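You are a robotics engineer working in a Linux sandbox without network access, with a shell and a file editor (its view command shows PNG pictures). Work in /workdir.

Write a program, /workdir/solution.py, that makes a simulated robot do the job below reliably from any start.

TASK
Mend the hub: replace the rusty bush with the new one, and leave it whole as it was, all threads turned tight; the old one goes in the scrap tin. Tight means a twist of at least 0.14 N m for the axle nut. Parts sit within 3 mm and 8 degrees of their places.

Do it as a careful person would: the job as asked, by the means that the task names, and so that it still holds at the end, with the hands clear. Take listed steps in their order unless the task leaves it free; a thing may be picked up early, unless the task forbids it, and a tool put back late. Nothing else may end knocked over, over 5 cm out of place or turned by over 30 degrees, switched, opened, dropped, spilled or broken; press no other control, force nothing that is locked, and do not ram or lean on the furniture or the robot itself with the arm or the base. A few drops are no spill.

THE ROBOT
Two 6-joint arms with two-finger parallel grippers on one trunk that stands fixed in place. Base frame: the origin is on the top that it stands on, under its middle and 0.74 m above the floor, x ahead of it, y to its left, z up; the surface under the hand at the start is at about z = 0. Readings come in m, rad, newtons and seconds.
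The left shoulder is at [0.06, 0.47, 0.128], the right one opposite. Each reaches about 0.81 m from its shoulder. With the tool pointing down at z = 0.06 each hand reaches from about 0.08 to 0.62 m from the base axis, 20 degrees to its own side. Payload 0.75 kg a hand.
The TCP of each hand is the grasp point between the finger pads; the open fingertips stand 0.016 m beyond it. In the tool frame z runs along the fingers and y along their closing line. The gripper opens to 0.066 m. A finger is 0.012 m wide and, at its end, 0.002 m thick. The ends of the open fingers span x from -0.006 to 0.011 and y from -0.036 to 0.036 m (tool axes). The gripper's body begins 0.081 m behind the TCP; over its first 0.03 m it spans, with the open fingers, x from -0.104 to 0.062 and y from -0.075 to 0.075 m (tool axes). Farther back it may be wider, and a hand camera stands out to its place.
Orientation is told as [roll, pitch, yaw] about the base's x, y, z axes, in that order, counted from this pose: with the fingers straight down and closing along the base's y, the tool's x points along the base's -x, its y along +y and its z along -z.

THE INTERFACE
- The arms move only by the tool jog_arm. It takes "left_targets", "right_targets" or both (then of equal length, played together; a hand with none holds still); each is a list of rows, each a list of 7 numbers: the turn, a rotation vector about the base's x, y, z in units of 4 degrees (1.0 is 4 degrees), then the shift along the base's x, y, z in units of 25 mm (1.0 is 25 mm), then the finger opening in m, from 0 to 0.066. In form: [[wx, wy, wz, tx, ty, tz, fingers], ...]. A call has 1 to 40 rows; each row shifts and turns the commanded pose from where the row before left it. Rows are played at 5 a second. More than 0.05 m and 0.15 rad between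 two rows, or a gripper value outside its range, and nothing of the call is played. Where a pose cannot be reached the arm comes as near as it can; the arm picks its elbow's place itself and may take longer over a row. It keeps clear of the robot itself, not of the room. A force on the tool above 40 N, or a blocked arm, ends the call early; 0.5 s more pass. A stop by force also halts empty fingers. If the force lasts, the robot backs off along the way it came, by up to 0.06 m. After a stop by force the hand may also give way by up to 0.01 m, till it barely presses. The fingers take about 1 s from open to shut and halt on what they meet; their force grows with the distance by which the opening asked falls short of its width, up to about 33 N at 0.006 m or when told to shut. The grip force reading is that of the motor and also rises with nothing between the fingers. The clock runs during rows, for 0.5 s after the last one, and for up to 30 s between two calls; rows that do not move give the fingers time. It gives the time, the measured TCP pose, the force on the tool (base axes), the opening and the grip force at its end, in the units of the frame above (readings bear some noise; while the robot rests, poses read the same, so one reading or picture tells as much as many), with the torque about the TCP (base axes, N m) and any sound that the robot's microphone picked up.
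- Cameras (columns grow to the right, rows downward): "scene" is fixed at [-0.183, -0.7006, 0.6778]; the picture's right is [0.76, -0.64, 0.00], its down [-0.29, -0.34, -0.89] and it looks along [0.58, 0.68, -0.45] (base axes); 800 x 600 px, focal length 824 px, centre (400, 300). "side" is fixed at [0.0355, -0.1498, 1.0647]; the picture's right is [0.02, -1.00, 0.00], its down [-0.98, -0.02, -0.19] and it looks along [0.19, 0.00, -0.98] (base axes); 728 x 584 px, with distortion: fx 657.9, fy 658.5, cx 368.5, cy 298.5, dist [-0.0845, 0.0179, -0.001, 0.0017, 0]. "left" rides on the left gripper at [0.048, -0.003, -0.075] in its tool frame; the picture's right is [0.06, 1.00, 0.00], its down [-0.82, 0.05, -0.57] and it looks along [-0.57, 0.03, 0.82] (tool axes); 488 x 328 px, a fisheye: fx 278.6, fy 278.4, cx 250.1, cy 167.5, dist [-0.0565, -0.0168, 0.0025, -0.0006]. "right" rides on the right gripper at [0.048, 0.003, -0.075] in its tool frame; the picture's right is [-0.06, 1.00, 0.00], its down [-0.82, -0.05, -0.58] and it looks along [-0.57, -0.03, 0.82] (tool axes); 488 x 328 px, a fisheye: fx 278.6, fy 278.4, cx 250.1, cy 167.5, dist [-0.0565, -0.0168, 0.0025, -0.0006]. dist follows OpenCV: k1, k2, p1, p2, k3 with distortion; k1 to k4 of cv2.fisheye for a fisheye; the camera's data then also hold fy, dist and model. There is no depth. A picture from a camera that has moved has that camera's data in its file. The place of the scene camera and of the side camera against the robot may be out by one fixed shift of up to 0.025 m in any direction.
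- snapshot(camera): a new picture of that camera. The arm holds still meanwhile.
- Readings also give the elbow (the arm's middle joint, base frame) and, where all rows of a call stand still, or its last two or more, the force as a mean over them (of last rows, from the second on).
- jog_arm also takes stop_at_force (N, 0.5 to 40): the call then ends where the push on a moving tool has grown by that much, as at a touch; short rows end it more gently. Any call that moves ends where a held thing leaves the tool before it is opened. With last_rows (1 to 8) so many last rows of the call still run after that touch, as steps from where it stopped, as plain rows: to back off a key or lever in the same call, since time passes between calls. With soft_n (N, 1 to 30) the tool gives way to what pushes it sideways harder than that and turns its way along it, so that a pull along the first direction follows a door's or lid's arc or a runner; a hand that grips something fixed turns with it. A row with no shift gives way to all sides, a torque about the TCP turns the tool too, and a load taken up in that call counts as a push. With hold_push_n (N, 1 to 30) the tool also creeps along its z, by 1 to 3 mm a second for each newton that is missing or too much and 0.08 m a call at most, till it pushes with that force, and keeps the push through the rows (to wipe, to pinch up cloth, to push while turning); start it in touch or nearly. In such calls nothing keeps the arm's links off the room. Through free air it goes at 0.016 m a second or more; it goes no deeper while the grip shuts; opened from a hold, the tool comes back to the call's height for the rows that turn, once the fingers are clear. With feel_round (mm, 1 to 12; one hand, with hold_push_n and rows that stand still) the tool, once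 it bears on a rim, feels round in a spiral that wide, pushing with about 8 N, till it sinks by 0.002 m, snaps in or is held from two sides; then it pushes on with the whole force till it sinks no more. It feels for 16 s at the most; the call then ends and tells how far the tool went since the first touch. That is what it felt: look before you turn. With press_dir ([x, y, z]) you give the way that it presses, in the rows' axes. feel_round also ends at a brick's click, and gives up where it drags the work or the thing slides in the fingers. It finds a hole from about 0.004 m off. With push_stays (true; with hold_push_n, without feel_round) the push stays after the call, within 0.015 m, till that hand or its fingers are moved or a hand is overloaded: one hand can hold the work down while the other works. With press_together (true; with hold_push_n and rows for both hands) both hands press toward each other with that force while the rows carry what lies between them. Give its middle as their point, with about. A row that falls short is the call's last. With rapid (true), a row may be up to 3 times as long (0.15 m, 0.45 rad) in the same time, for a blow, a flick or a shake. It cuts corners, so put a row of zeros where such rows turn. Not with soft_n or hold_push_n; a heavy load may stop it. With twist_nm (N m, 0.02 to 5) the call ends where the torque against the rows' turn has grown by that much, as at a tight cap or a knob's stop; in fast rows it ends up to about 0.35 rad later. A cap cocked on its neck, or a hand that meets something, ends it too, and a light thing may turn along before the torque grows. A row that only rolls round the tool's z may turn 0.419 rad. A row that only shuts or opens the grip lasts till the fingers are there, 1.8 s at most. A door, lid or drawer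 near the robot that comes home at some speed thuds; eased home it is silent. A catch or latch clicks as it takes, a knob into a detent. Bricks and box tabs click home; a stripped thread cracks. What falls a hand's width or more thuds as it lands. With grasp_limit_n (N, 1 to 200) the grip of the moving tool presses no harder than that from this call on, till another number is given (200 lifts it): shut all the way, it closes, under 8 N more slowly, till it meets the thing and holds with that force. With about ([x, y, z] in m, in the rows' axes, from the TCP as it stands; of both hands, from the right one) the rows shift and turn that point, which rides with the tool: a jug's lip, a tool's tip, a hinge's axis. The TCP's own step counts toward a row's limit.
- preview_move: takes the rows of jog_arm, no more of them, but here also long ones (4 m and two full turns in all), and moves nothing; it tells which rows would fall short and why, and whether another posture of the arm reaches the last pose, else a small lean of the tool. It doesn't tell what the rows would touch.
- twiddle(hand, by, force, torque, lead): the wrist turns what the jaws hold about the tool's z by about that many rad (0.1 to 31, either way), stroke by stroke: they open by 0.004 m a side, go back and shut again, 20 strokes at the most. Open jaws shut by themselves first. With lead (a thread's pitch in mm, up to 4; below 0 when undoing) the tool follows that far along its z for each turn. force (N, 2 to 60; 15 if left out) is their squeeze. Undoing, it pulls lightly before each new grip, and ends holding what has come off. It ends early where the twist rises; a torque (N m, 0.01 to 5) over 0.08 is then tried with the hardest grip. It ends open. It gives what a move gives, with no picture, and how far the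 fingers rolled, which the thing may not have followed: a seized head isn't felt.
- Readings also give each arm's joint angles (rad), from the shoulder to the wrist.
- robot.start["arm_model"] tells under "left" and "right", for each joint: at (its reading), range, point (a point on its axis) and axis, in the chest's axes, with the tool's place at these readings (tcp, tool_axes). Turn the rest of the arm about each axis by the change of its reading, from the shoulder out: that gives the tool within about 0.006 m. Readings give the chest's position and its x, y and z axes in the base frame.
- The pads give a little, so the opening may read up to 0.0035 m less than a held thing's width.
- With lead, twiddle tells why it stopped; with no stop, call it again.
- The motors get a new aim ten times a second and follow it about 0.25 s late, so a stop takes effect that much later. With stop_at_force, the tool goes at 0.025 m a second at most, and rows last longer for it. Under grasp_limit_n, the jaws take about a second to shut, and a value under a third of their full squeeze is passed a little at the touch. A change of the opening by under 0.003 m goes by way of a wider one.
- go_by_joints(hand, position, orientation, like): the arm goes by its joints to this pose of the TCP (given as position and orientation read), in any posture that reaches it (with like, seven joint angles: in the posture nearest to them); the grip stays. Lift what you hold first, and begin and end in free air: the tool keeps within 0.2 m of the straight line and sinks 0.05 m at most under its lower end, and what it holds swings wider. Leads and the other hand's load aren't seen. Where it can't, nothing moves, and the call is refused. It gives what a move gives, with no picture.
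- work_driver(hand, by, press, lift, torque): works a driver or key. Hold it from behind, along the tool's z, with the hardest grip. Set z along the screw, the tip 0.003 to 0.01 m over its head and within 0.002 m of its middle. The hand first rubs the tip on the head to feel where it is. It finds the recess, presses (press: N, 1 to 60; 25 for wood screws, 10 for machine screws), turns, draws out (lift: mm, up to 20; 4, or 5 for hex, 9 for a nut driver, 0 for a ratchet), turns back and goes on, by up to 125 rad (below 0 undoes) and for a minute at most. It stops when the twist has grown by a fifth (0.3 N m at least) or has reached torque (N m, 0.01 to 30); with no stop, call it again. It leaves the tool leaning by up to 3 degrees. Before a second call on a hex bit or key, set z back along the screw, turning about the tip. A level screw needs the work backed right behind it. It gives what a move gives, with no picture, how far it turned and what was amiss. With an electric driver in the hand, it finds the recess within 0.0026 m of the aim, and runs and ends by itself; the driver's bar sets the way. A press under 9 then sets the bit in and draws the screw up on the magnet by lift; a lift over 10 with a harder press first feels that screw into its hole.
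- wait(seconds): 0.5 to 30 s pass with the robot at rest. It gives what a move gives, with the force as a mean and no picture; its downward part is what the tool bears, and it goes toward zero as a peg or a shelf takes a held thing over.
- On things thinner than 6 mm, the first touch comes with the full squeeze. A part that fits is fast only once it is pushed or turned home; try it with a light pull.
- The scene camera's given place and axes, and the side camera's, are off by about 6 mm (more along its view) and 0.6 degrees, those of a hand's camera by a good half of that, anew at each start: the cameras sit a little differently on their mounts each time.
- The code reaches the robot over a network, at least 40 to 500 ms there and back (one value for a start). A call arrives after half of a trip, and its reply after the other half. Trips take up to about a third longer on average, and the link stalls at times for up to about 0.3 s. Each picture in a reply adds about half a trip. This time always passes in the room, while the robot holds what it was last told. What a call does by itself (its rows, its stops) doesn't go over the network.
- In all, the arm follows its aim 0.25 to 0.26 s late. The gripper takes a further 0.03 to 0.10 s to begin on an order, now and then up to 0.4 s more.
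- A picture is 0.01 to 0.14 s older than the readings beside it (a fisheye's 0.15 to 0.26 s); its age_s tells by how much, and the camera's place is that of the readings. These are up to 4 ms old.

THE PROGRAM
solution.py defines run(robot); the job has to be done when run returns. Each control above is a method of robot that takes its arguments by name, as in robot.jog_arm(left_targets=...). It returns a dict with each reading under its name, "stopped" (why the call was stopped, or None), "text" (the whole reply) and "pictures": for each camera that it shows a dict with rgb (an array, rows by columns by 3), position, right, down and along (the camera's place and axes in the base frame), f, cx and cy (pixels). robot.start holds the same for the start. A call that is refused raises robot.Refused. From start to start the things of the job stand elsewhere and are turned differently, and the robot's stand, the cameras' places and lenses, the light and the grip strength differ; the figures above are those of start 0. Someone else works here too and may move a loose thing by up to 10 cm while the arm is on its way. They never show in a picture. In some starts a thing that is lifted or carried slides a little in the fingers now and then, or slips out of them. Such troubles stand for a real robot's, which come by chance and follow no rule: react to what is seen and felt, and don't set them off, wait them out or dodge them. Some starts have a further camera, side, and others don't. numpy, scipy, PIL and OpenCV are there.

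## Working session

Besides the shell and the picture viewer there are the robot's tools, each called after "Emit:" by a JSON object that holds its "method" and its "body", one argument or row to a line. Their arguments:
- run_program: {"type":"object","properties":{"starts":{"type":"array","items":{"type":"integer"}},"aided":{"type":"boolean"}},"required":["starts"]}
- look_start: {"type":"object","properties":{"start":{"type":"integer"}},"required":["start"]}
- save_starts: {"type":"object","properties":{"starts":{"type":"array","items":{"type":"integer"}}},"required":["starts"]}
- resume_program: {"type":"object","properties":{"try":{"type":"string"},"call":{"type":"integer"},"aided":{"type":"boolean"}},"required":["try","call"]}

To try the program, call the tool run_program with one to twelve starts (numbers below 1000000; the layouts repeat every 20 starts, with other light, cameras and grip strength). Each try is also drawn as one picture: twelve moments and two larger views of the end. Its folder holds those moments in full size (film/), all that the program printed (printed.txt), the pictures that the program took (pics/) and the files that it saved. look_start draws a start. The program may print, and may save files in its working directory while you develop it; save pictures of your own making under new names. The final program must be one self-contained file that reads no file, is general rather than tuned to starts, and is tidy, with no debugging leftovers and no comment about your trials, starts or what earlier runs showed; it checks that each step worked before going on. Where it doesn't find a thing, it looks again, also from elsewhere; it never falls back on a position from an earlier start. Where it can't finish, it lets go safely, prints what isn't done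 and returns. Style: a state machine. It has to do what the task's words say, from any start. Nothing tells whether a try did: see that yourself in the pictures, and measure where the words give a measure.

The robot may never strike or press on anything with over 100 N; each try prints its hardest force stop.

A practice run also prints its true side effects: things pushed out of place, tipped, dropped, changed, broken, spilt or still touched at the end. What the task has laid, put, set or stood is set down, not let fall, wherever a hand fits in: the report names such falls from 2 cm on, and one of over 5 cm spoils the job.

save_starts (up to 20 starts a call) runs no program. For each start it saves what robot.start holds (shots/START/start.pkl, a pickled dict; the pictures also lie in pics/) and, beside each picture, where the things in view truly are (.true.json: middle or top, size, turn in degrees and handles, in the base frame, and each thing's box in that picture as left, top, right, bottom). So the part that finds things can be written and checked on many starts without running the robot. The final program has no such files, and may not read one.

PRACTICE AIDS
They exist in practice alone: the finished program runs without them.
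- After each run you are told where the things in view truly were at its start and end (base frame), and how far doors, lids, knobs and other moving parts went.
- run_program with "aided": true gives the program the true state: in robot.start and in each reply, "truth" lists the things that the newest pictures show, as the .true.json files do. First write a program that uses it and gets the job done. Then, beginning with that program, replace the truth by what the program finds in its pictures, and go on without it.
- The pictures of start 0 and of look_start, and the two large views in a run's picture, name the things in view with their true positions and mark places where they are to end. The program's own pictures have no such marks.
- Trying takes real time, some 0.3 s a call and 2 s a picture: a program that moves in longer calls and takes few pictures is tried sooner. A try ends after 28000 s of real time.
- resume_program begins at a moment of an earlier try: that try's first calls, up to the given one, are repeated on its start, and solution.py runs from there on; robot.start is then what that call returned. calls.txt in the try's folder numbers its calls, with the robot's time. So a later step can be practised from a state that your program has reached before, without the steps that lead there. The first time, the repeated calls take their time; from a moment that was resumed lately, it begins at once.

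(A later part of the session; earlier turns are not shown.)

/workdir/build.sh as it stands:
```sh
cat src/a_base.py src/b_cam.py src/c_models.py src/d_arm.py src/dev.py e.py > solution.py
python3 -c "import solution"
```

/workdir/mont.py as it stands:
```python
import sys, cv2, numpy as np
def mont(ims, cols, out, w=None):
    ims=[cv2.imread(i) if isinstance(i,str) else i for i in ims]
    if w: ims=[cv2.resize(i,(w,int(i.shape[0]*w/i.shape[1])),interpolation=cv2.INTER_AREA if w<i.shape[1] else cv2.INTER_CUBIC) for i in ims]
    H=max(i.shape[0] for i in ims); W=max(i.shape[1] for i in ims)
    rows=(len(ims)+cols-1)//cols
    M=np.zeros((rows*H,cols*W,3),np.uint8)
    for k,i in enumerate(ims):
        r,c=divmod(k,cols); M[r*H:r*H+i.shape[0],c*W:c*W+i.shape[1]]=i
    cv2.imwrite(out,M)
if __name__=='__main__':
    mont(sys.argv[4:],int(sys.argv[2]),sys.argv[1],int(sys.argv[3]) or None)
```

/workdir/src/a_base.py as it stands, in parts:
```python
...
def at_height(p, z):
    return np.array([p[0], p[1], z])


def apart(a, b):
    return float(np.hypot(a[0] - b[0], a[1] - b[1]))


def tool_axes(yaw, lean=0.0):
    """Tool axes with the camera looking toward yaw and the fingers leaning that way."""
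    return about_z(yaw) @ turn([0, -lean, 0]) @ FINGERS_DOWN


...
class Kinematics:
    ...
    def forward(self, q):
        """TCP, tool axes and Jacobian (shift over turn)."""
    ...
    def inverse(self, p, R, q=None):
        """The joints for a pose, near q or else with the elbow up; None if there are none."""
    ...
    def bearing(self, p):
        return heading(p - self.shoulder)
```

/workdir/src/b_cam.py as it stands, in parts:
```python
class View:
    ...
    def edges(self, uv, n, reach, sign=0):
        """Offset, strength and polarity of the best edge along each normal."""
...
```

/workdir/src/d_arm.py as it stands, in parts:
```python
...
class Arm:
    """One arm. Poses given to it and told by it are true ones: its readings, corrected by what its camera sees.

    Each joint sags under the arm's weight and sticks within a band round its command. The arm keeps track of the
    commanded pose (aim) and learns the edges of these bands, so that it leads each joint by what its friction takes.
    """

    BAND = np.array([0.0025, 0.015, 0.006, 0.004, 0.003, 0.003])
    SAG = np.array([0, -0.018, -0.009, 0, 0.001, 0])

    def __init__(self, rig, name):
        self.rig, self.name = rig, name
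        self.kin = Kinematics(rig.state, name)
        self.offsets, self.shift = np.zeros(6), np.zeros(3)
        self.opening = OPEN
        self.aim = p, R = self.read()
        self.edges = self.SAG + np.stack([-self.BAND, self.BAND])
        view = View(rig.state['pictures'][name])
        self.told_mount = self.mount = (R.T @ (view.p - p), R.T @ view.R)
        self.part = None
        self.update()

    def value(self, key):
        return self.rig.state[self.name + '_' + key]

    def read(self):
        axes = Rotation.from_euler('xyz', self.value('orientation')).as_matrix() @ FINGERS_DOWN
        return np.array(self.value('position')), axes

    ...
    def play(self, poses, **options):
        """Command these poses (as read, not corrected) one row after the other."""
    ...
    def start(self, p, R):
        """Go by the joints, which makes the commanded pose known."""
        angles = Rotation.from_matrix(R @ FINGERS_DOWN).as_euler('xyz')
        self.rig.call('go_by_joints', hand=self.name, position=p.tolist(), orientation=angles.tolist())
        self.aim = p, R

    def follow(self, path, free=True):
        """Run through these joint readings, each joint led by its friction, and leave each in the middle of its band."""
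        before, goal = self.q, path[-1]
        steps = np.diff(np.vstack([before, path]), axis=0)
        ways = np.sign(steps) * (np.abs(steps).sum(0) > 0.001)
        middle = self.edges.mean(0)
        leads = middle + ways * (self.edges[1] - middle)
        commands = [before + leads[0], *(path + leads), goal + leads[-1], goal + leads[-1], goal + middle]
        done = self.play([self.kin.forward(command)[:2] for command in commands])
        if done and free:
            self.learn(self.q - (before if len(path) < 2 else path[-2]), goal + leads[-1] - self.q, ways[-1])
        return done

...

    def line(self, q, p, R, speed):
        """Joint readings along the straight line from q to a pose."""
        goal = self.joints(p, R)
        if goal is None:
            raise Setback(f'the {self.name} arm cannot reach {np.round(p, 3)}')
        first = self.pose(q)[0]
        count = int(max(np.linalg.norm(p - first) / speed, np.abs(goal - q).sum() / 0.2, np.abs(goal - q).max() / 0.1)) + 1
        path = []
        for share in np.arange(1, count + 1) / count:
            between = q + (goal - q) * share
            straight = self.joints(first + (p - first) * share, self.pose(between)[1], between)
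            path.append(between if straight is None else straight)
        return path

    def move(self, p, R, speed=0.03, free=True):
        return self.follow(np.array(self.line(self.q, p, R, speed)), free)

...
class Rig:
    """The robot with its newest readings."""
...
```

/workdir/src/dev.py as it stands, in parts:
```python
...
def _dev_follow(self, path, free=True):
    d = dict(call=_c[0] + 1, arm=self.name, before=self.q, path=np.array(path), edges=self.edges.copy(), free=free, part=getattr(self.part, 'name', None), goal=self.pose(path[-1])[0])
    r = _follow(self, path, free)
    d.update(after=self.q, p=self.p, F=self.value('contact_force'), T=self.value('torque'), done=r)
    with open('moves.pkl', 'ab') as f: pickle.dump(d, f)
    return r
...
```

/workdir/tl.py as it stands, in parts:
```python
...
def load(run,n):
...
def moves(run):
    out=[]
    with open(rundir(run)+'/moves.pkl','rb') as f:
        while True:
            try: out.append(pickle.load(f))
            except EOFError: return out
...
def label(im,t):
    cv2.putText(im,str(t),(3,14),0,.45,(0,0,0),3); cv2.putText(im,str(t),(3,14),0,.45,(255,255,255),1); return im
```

```bash
cd /workdir && cp e.py e_survey.py && cat > e.py <<'E'


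def run(robot):
    rig = Rig(robot); L, Rr = rig.left, rig.right
    Rr.start(np.array([0.26, -0.3, 0.27]), tool_axes(0.7))
    log = []
    for p, lean in (([0.377, 0.004, 0.2], 0.15), ([0.25, 0.25, 0.08], 0)):
        p = np.array(p); R = tool_axes(L.kin.bearing(p), lean)
        if p[2] < 0.1: L.move(at_height(p, 0.22), R)
        else: L.start(p + [0, 0, 0.01], R)
        L.move(p, R)
        c0 = L.kin.inverse(*L.aim, L.q)
        def cmd(c, tag, n=1):
            L.play([L.kin.forward(c)[:2]] * n)
            J = L.kin.forward(L.q)[2]
            log.append((tag, c, L.q, np.array(L.value('joint angles'))[L.kin.used], J.T @ np.r_[L.value('contact_force'), L.value('torque')]))
        for j, amp in ((1, 0.036), (2, 0.024), (4, 0.012), (0, 0.009), (3, 0.009)):
            for k in list(range(1, 7)) + [6, 6] + list(range(5, -7, -1)) + [-6, -6] + list(range(-5, 1)):
                c = c0.copy(); c[j] += k * amp / 6; cmd(c, j, 3)
    pickle.dump(log, open('log.pkl', 'wb'))
E
./build.sh
```

```text
(no output)
```

Emit:
{"method": "run_program", "body": {
  "starts": [19]
}}

```text
start 19: the program ran to its end; ended at 438 s after 285 calls; force stops 0; side effects: none; picture: runs/016_start19/film.png
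truly, at the start (base frame, m): rear wheel hub middle [0.377, 0.004, 0.083], turned -87.0 degrees; bush middle [0.211, 0.062, 0.024], turned 149.0 degrees; gold sprocket middle [0.377, 0.004, 0.105], turned -87.0 degrees; axle spacer middle [0.377, 0.004, 0.132], turned -87.0 degrees; axle nut middle [0.377, 0.004, 0.144], turned -87.0 degrees; tin top [0.362, 0.212, 0.016], turned -169.0 degrees; scrap tin middle [0.362, 0.212, 0.027], turned -169.0 degrees; grey job board middle [0.331, 0.054, 0.01], turned -91.0 degrees; rear hub leaflet middle [0.612, 0.029, 0.133], turned -90.0 degrees
truly, at the end (base frame, m): rear wheel hub middle [0.377, 0.004, 0.083], turned -87.0 degrees; bush middle [0.211, 0.062, 0.024], turned 149.0 degrees; gold sprocket middle [0.377, 0.004, 0.105], turned -87.0 degrees; axle spacer middle [0.377, 0.004, 0.132], turned -87.0 degrees; axle nut middle [0.377, 0.004, 0.144], turned -87.0 degrees; tin top [0.362, 0.212, 0.016], turned -169.0 degrees; scrap tin middle [0.362, 0.212, 0.027], turned -169.0 degrees; grey job board middle [0.331, 0.054, 0.01], turned -91.0 degrees; orange t-shirt middle [0.458, 0.448, 0.044], its own corners (two of the hem, then the upper outer ends) [[0.552, 0.456, 0.003], [0.448, 0.429, 0.002], [0.539, 0.576, 0.012], [0.527, 0.388, 0.001]], the middle of its top edge [0.348, 0.479, 0.005], 12% lying open; brake pad carton middle [0.285, -0.48, 0.011], turned -90.0 degrees; spark plug carton middle [0.215, -0.48, 0.012], turned -90.0 degrees; fork seal carton middle [0.368, -0.48, 0.01], turned -90.0 degrees; green flat box left back ear middle [0.264, -0.589, 0.002], turned to 0.0 degrees (shut 90.0, open 0.0); green flat box left side middle [0.159, -0.589, 0.002], turned to 0.0 degrees (shut 90.0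, open 0.0); green flat box left lid wing middle [0.368, -0.599, 0.002], turned to 0.0 degrees (shut 90.0, open 0.0); rear hub leaflet middle [0.612, 0.029, 0.133], turned -90.0 degrees
truly, parts that move: green flat box left back ear turns from 90 (shut) to 0 (open) degrees: 0 at the start, 0 to 0 on the way, 0 at the end; green flat box left side turns from 90 (shut) to 0 (open) degrees: 0 at the start, 0 to 0 on the way, 0 at the end; green flat box left lid wing turns from 90 (shut) to 0 (open) degrees: 0 at the start, 0 to 0 on the way, 0 at the end
```

```bash
cd /workdir && cat > t.py <<'E'
from tl import *
log=pickle.load(open('runs/016_start19/log.pkl','rb'))
n=len(log)//10
for b in range(10):
    L=log[b*n:(b+1)*n]; j=L[0][0]; c0=L[-1][1]
    print('joint',j)
    if b in (0,5): print(' cmd/amp', [int(round((l[1][j]-c0[j])/(L[5][1][j]-c0[j])*6)) for l in L])
    print(' q  ',' '.join(f'{(l[2][j]-c0[j])*1000:5.1f}' for l in L))
    print(' tau',' '.join(f'{l[4][j]:5.2f}' for l in L))
    o=np.array([l[2]-c0 for l in L])*1000; print(' range of all',np.round(o.max(0)-o.min(0),1))
E
python3 t.py
```

```text
joint 1
 cmd/amp [1, 2, 3, 4, 5, 6, 6, 6, 5, 4, 3, 2, 1, 0, -1, -2, -3, -4, -5, -6, -6, -6, -5, -4, -3, -2, -1, 0]
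 q    23.3  24.5  25.3  30.3  31.8  40.9  40.5  40.7  40.2  42.7  42.7  42.6  40.9  40.3  25.2  23.9  21.6  17.8  15.9   2.7   2.2   1.2   0.8   0.4   0.2   1.1   2.3  18.1
 tau  2.71 -2.35 -1.80  2.16  2.85 -2.14 -1.98 -1.40  0.16 -2.53  1.43  2.35  3.24  1.96 -2.41  2.85 -1.77 -0.47  2.89 -0.86 -0.57 -0.56 -1.91  1.15 -1.38  2.48 -2.20  2.89
 range of all [ 1.5 42.6 44.1  3.4 30.   1.2]
joint 2
 q    11.0  28.4  26.4  28.2  23.8  31.1  31.4  32.7  26.1  21.2  19.8  20.8  10.0  21.2  12.9  -5.8  -4.8  -6.0  -9.0 -22.4 -22.4 -21.0   8.9  14.1  14.7   7.0   5.7  16.2
 tau -3.30  2.96  2.63 -3.36  4.20 -3.11 -2.53 -2.29  3.99 -3.07  3.95  0.99  3.83 -3.68  2.05 -3.37  0.26  0.93 -3.33 -2.84 -2.79 -2.49 -4.34  2.41 -1.90  3.32 -1.87 -2.31
 range of all [ 0.7  3.2 55.2  1.4 18.8  1.1]
joint 4
 q    -7.4  -4.8  -4.1  -0.7  -0.7   4.6   5.1   5.2   5.0  13.4   4.9   4.2   4.2   4.1   4.2   4.6  -2.2  -5.6  -6.1  -9.9  -9.9 -11.1 -11.0 -11.0  -7.0  -7.0  -8.8 -11.6
 tau -2.13  0.82  0.58  0.30  0.20  2.42 -0.24 -0.24  1.34  3.71 -2.19 -1.93 -1.86  3.02  2.70  2.33 -2.08 -2.60  0.87 -2.45 -2.05 -1.83 -1.63 -1.49  2.18 -2.06 -2.78 -2.20
 range of all [ 1.1  2.2 20.5  3.3 25.   0.7]
joint 0
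 q     0.3   0.5   2.3   3.3   5.2   7.9   8.0   8.1   8.1   8.2   8.2   7.8   5.1   3.8   2.1   0.4  -1.7  -3.0  -4.1  -6.1  -6.2  -6.3  -6.4  -6.4  -5.3  -5.2  -3.2  -3.0
 tau  0.59 -0.08 -0.11 -0.53 -0.32  0.43 -0.29  0.12 -0.30  0.12  0.32  0.36 -0.75 -0.11  0.13  0.22 -0.02  0.01  0.83 -0.01  0.75 -0.24 -0.34  0.19  0.18 -0.42 -0.27 -0.37
 range of all [14.6  3.9 11.9  1.1  7.   3.7]
joint 3
 q    -3.5  -3.3   2.4   2.9   2.8   2.8   2.8   2.9   2.9   2.9   2.9   2.9   2.9   1.8   1.3   1.3  -8.4  -7.4  -7.4  -7.4  -7.4  -7.4  -7.4  -7.4  -7.4  -7.4  -7.4  -7.4
 tau -0.02  0.03 -0.05 -0.06 -0.15 -0.09 -0.13 -0.10  0.01 -0.21 -0.13  0.09  0.03  0.12  0.17  0.15  0.09  0.09 -0.14 -0.03  0.00  0.10 -0.09 -0.09  0.03 -0.07 -0.06  0.01
 range of all [ 2.8  9.1 32.1 11.3 20.7  1.1]
joint 1
 cmd/amp [1, 2, 3, 4, 5, 6, 6, 6, 5, 4, 3, 2, 1, 0, -1, -2, -3, -4, -5, -6, -6, -6, -5, -4, -3, -2, -1, 0]
 q     9.2   9.5  16.3  23.8  30.5  37.5  38.0  38.7  38.4  38.2  35.5  30.1  23.1  21.2   8.9   7.2   2.7  -8.7 -10.5 -15.6 -15.9 -17.0 -17.0 -17.2 -15.5 -10.6  -4.2   3.6
 tau -0.40 -0.68 -0.77 -0.54 -0.63 -0.67 -0.31 -0.33  0.22  0.53  0.60  0.74  0.45  0.86  0.27  0.84  0.94  0.25  0.79  1.10  0.75  0.82  0.34 -0.16 -0.49 -0.68 -0.40 -0.23
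 range of all [ 3.4 55.9  2.   5.6  6.   6.1]
joint 2
 q     7.6   9.2  13.5  22.3  23.3  25.1  26.3  26.9  27.0  27.0  27.0  19.9  17.0  13.1   9.7   5.8  -1.0  -4.4  -6.6  -9.6 -11.2 -11.4 -11.4 -11.1  -6.9  -5.9  -2.9   3.7
 tau -1.25 -0.67 -1.54 -1.55 -0.15 -1.51 -1.56 -1.58  0.87  0.17  2.07  1.93  2.45  0.57  3.01  2.79  2.90  2.59  1.09  2.44  2.59  2.19 -0.77 -2.16 -1.88  0.16 -1.93 -1.97
 range of all [ 1.9  5.  38.4  4.6  8.   4.3]
joint 4
 q    -3.7  -4.0  -0.2   0.5   0.4   4.0   3.5   4.5   4.9   5.5   5.5   3.9   2.8   3.1   3.2   2.1   2.2  -8.6  -8.6  -8.6  -9.0 -10.2 -10.2 -10.2 -10.6  -7.1  -6.6  -6.6
 tau -1.19 -0.90 -0.52 -0.47 -0.87 -0.37 -0.55 -0.42 -0.15  0.32  0.35  0.38  0.38  0.30  0.59  1.10  1.31 -0.17  0.22  0.07 -0.05  0.20  0.19  0.14 -0.36  0.15  0.00 -0.05
 range of all [ 1.7  1.7  3.3  4.1 16.1  9.1]
joint 0
 q     0.1   0.2   0.1   5.9   5.8   6.3   6.9   6.9   7.4   7.3   7.3   4.2   4.1   4.1   1.1  -1.3  -1.3  -1.3  -1.4  -5.7  -6.1  -6.2  -6.2  -6.3  -6.3  -6.3  -5.3  -0.8
 tau -0.17  0.15 -0.11 -0.23 -0.01 -0.18 -0.26 -0.24 -0.37 -0.09  0.06  0.01  0.10  0.23  0.44  0.00  0.31  0.05  0.11  0.17  0.28  0.46  0.12  0.14 -0.11  0.02 -0.29 -0.01
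 range of all [13.7  2.1  3.4  5.4  7.5  7. ]
joint 3
 q     1.2   1.2   1.2   1.2   1.0   6.9   7.0   7.0   7.0   8.1   3.9   3.8   3.4  -0.4  -0.4  -1.1  -3.8  -3.9  -3.7  -7.5  -7.6  -7.6  -7.6  -7.6  -7.6  -7.9  -1.3  -1.3
 tau -0.01  0.10 -0.06  0.04 -0.19 -0.11 -0.08  0.04  0.03 -0.05 -0.00  0.09  0.07  0.02 -0.05 -0.01  0.11  0.22  0.29  0.14  0.03 -0.09 -0.04  0.08  0.08  0.01 -0.02  0.09
 range of all [ 2.5  2.   3.9 16.   4.6  5.3]
```

```bash
cd /workdir && python3 - <<'E'
s=open('e.py').read()
s=s.replace("L.play([L.kin.forward(c)[:2]] * n)","L.play([L.kin.forward(c + [0, 0, 0, 0, 0, w])[:2] for w in (0.03, -0.03, 0.03, -0.03, 0)])")
open('e.py','w').write(s)
E
./build.sh
```

```text
(no output)
```

Emit:
{"method": "run_program", "body": {
  "starts": [19]
}}

```text
start 19: the program ran to its end; ended at 556 s after 285 calls; force stops 0; side effects: none; picture: runs/017_start19/film.png
truly, at the start (base frame, m): rear wheel hub middle [0.377, 0.004, 0.083], turned -87.0 degrees; bush middle [0.211, 0.062, 0.024], turned 149.0 degrees; gold sprocket middle [0.377, 0.004, 0.105], turned -87.0 degrees; axle spacer middle [0.377, 0.004, 0.132], turned -87.0 degrees; axle nut middle [0.377, 0.004, 0.144], turned -87.0 degrees; tin top [0.362, 0.212, 0.016], turned -169.0 degrees; scrap tin middle [0.362, 0.212, 0.027], turned -169.0 degrees; grey job board middle [0.331, 0.054, 0.01], turned -91.0 degrees; rear hub leaflet middle [0.612, 0.029, 0.133], turned -90.0 degrees
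truly, at the end (base frame, m): rear wheel hub middle [0.377, 0.004, 0.083], turned -87.0 degrees; bush middle [0.211, 0.062, 0.024], turned 149.0 degrees; gold sprocket middle [0.377, 0.004, 0.105], turned -87.0 degrees; axle spacer middle [0.377, 0.004, 0.132], turned -87.0 degrees; axle nut middle [0.377, 0.004, 0.144], turned -87.0 degrees; tin top [0.362, 0.212, 0.016], turned -169.0 degrees; scrap tin middle [0.362, 0.212, 0.027], turned -169.0 degrees; grey job board middle [0.331, 0.054, 0.01], turned -91.0 degrees; orange t-shirt middle [0.458, 0.448, 0.044], its own corners (two of the hem, then the upper outer ends) [[0.552, 0.456, 0.003], [0.448, 0.429, 0.002], [0.539, 0.576, 0.012], [0.527, 0.388, 0.001]], the middle of its top edge [0.348, 0.479, 0.005], 12% lying open; brake pad carton middle [0.285, -0.48, 0.011], turned -90.0 degrees; spark plug carton middle [0.215, -0.48, 0.012], turned -90.0 degrees; fork seal carton middle [0.368, -0.48, 0.01], turned -90.0 degrees; green flat box left back ear middle [0.264, -0.589, 0.002], turned to 0.0 degrees (shut 90.0, open 0.0); green flat box left side middle [0.159, -0.589, 0.002], turned to 0.0 degrees (shut 90.0, open 0.0); green flat box left lid wing middle [0.368, -0.599, 0.002], turned to 0.0 degrees (shut 90.0, open 0.0); rear hub leaflet middle [0.612, 0.029, 0.133], turned -90.0 degrees
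truly, parts that move: green flat box left back ear turns from 90 (shut) to 0 (open) degrees: 0 at the start, 0 to 0 on the way, 0 at the end; green flat box left side turns from 90 (shut) to 0 (open) degrees: 0 at the start, 0 to 0 on the way, 0 at the end; green flat box left lid wing turns from 90 (shut) to 0 (open) degrees: 0 at the start, 0 to 0 on the way, 0 at the end
```

```bash
cd /workdir && sed -i 's/016_start19/017_start19/' t.py && python3 t.py | grep -v "tau\|cmd"
```

```text
joint 1
 q    23.7  26.6  28.6  39.0  43.4  53.3  52.7  52.8  52.8  52.0  49.8  46.3  39.7  34.1  23.5  20.4  18.1  11.8   3.9  -6.8  -9.0 -10.0  -9.7  -4.5  -4.0   9.8  11.7  18.2
 range of all [ 1.8 63.3 31.9  5.1 24.8  8.3]
joint 2
 q     9.4   5.3  16.6  28.3  23.5  26.3  30.1  31.8  24.3  23.4  26.6  16.4  26.0   9.2   9.2   0.3  -4.6 -16.4 -12.2 -10.5 -10.5  -8.5 -12.3  -5.3  -4.9   2.1   4.7   8.6
 range of all [ 1.1  3.1 48.2  4.8 15.6  9.1]
joint 4
 q    -0.1   9.9   8.5   6.2  -2.2   8.6  10.0   7.6   6.2   2.9   0.0  -1.4   1.7  -2.1   6.5   1.6   1.6  -9.3 -11.2 -24.1  -7.1  -5.4 -16.0  -9.1  -2.5  -7.3   4.7  -1.1
 range of all [ 1.   2.7 31.5  4.2 34.   8.4]
joint 0
 q     0.1   0.3   1.9   3.5   4.5   7.1   7.0   7.6   8.1   8.0   6.2   4.8   3.7   1.3   0.7  -2.0  -3.7  -4.6  -7.1  -8.1  -8.1  -8.4  -8.6  -8.5  -8.0  -7.2  -5.7  -4.2
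 range of all [16.7  4.2 23.5  6.8 16.4 10.5]
joint 3
 q     3.1   4.5   8.8   9.0   9.0   9.9  12.4  10.4  12.5   9.0   5.4   7.4   3.1   0.6   0.1  -1.5  -2.3  -3.0  -5.1  -6.3  -6.4  -5.3  -3.1  -3.5  -2.5  -0.2   1.1   3.1
 range of all [ 1.9  6.9 22.6 19.  17.6 10.3]
joint 1
 q     8.9  12.1  19.1  28.0  34.6  38.0  38.7  38.6  38.7  38.5  33.1  26.9  20.4  14.5  12.0   6.9  -1.5  -9.9 -14.4 -21.1 -21.3 -22.2 -22.4 -22.4 -13.4  -7.7  -0.2   2.3
 range of all [ 4.1 61.1  2.3  7.8  7.2 14.9]
joint 2
 q     4.6   9.4  15.5  18.4  23.2  28.3  28.6  27.7  28.2  27.6  26.7  21.5  16.5  13.3   8.1   5.0  -0.8  -5.0  -7.4 -12.2 -13.3 -13.8 -12.7 -12.9  -8.7  -6.0  -2.0   1.0
 range of all [ 3.5  2.1 42.4  5.8  5.3 15.7]
joint 4
 q     0.8   5.9   6.5   5.6  11.2  16.7  14.7  14.5  12.9   7.9   8.2   6.3   4.4   3.2  -0.3  -0.2  -3.6  -3.6  -7.8  -9.3 -10.8 -10.1  -8.6  -4.8  -0.7  -1.1  -1.4   0.5
 range of all [ 4.   1.2  3.5  8.1 27.4 14.9]
joint 0
 q    -1.9   0.9   1.2   2.1   2.9   5.3   5.4   7.2   5.4   4.0   1.9   0.4   0.7  -1.6  -4.6  -4.8  -4.9  -6.3  -8.9 -12.2 -11.9 -10.1 -10.5  -9.1  -6.1  -7.5  -3.9  -2.1
 range of all [19.5  3.1  4.4  7.3  8.4 17.2]
joint 3
 q     3.2   8.8   4.2   9.7  10.1  12.2  10.5  13.9   6.8   8.9   5.4   3.4   2.0   2.5  -1.8  -2.1  -1.6  -2.8  -4.0  -7.5  -8.4  -8.4 -10.1  -2.7  -3.6  -3.5   0.3   0.0
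 range of all [ 3.2  1.   1.6 24.   8.5 13. ]
```

```bash
cd /workdir && cat > t.py <<'E'
from tl import *
class F: pass
f=F(); f.start=pickle.load(open(f'shots/13/start.pkl','rb')); rig=Rig(f)
for d in sorted(glob.glob('runs/015*')):
  M=moves(d[5:])
  for arm in('left','right'):
    kin=getattr(rig,arm).kin; rows=[]
    for m in M:
        if m['arm']!=arm: continue
        path=m['path']; goal=path[-1]; steps=np.diff(np.vstack([m['before'],path]),axis=0)
        ways=(np.sign(steps)*(np.abs(steps).sum(0)>0.001))[-1]
        mid=m['edges'].mean(0); lead=mid+ways*(m['edges'][1]-mid)
        p,R,_=kin.forward(goal); r=apart(p-R[:,2]*.12,kin.shoulder)
        rows.append((r,ways*(np.abs(steps[-1])>0.008),(goal+lead-m['after'])*1000))
    out=f'{d[9:]:8s} {arm[0]}'
    for j in range(6):
        A=np.array([[1,r-.5,w[j]] if j in(1,2) else [1,w[j]] for r,w,l in rows if w[j]]); b=np.array([l[j] for r,w,l in rows if w[j]])
        if len(b)<4: out+=' | -'; continue
        x=np.linalg.lstsq(A,b,rcond=None)[0]; out+=' | '+' '.join(f'{v:5.1f}' for v in x)+f' s{np.std(A@x-b):.1f}'
    print(out)
E
python3 t.py
```

```text
start10  l |   0.0   0.9 s1.7 | -17.1 -28.8  12.1 s4.3 | -11.6  -5.4   7.8 s4.1 | - |   1.0   5.2 s3.7 | -
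start10  r |   1.2   0.9 s2.3 | -17.1 -41.2  13.8 s3.1 | -12.5 -14.8   5.2 s3.1 | - |   1.2   1.9 s2.3 | -
start16  l |   0.2   2.2 s2.8 | -20.2 -48.1  10.8 s4.4 |  -4.4  19.4   6.5 s3.7 | - |  -1.1   1.5 s2.3 | -
start16  r |   1.0   1.5 s0.6 | -21.0 -55.9  12.7 s3.7 |  -5.6   8.2   7.1 s3.7 | - |  -1.5   4.0 s3.2 | -
start19  l |  -0.6   2.0 s1.0 | -19.6 -47.9  12.2 s3.9 |  -7.0  -7.1   6.9 s5.0 | - |  -1.5   2.8 s3.7 | -
start19  r |  -1.0   2.5 s0.4 | -16.2 -41.1  13.1 s3.0 | -12.7 -11.0   6.9 s4.4 | - |   1.3   4.4 s3.7 |   1.8   3.0 s1.3
start5   l |  -0.4   3.1 s0.5 | -20.7 -45.2  14.4 s5.1 |  -9.0  11.3   8.0 s4.1 | - |   0.2   4.1 s2.5 |  -1.3   1.3 s3.5
start5   r |   0.1   1.5 s0.8 | -20.4 -36.1  15.2 s4.5 |  -4.3  13.1   6.5 s5.4 | - |  -2.6   2.0 s3.5 | -
start7   l |   0.4   1.5 s2.9 | -14.3 -24.2   8.2 s1.0 |  -8.7   2.0   8.8 s3.6 | - |  -0.2   4.9 s3.1 | -
start7   r | - | -20.0 -68.8  11.9 s1.6 |  -6.1  31.7   5.2 s3.7 | - |  -0.3   3.7 s2.6 |  -1.4   1.8 s2.0
start8   l |   1.5  -1.6 s1.8 | -19.9 -50.9  11.9 s3.9 |  -7.2  -5.2   4.8 s5.6 | - |  -0.8   4.0 s3.1 | -
start8   r |  -1.7   3.2 s2.9 | -16.9 -26.4  10.5 s2.2 |  -6.3   4.8   7.3 s3.4 | - |  -1.1   2.0 s3.6 |   1.6   4.4 s3.1
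```

```bash
cd /workdir && python3 - <<'E'
s=open('src/d_arm.py').read()
a=s.index('    def follow('); b=s.index('    def line(')
s=s[:a]+'''    def sag(self, q):
        p, R, _ = self.kin.forward(q)
        return np.array([0, 0.0025 - 0.043 * apart(p - 0.12 * R[:, 2], self.kin.shoulder), -0.008, 0, 0, 0]) + self.bias

    def follow(self, path, free=True):
        """Run through these joint readings, each joint led by its friction, and leave each in the middle of its band."""
        steps = np.diff(np.vstack([self.q, path]), axis=0)
        leads = np.sign(steps) * (np.abs(steps).sum(0) > 0.001) * self.FRICTION
        commands = [(self.q, leads[0]), *zip(path, leads)] + [(path[-1], leads[-1])] * 2 + [(path[-1], 0)]
        done = self.play([self.kin.forward(q + self.sag(q) + lead)[:2] for q, lead in commands])
        if done and free:
            self.bias = np.clip(self.bias + 0.3 * (path[-1] - self.q) * (leads[-1] != 0), -0.03, 0.03)
        return done

'''+s[b:]
s=s.replace('''    BAND = np.array([0.0025, 0.015, 0.006, 0.004, 0.003, 0.003])
    SAG = np.array([0, -0.018, -0.009, 0, 0.001, 0])
''','''    FRICTION = np.array([0.002, 0.0115, 0.006, 0.003, 0.003, 0.003])
''').replace("        self.edges = self.SAG + np.stack([-self.BAND, self.BAND])\n","").replace("self.offsets, self.shift = np.zeros(6), np.zeros(3)","self.offsets, self.shift, self.bias = np.zeros(6), np.zeros(3), np.zeros(6)")
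s=s.replace('''    Each joint sags under the arm's weight and sticks within a band round its command. The arm keeps track of the
    commanded pose (aim) and learns the edges of these bands, so that it leads each joint by what its friction takes.
''','''    Each joint sags under the arm's weight and sticks within a band round its command. The arm keeps track of the
    commanded pose (aim) and leads each joint by its sag, by its friction and by a bias that it learns as it moves.
''')
open('src/d_arm.py','w').write(s)
s=open('src/dev.py').read().replace("edges=self.edges.copy()","bias=self.bias.copy()"); open('src/dev.py','w').write(s)
E
cat > t.py <<'E'
from tl import *
ims=[]
for s in (7,16,5):
    r=f'015_start{s}'; n=len(glob.glob(f'runs/{r}/snap*.pkl'))
    for k in (n-5,n-4,n-3,n-1): ims.append(label(load(r,k).rgb[...,::-1].copy(),f'{s} {k}'))
mont(ims,4,'v/a.png',400)
E
python3 t.py
```

```text
(no output)
```

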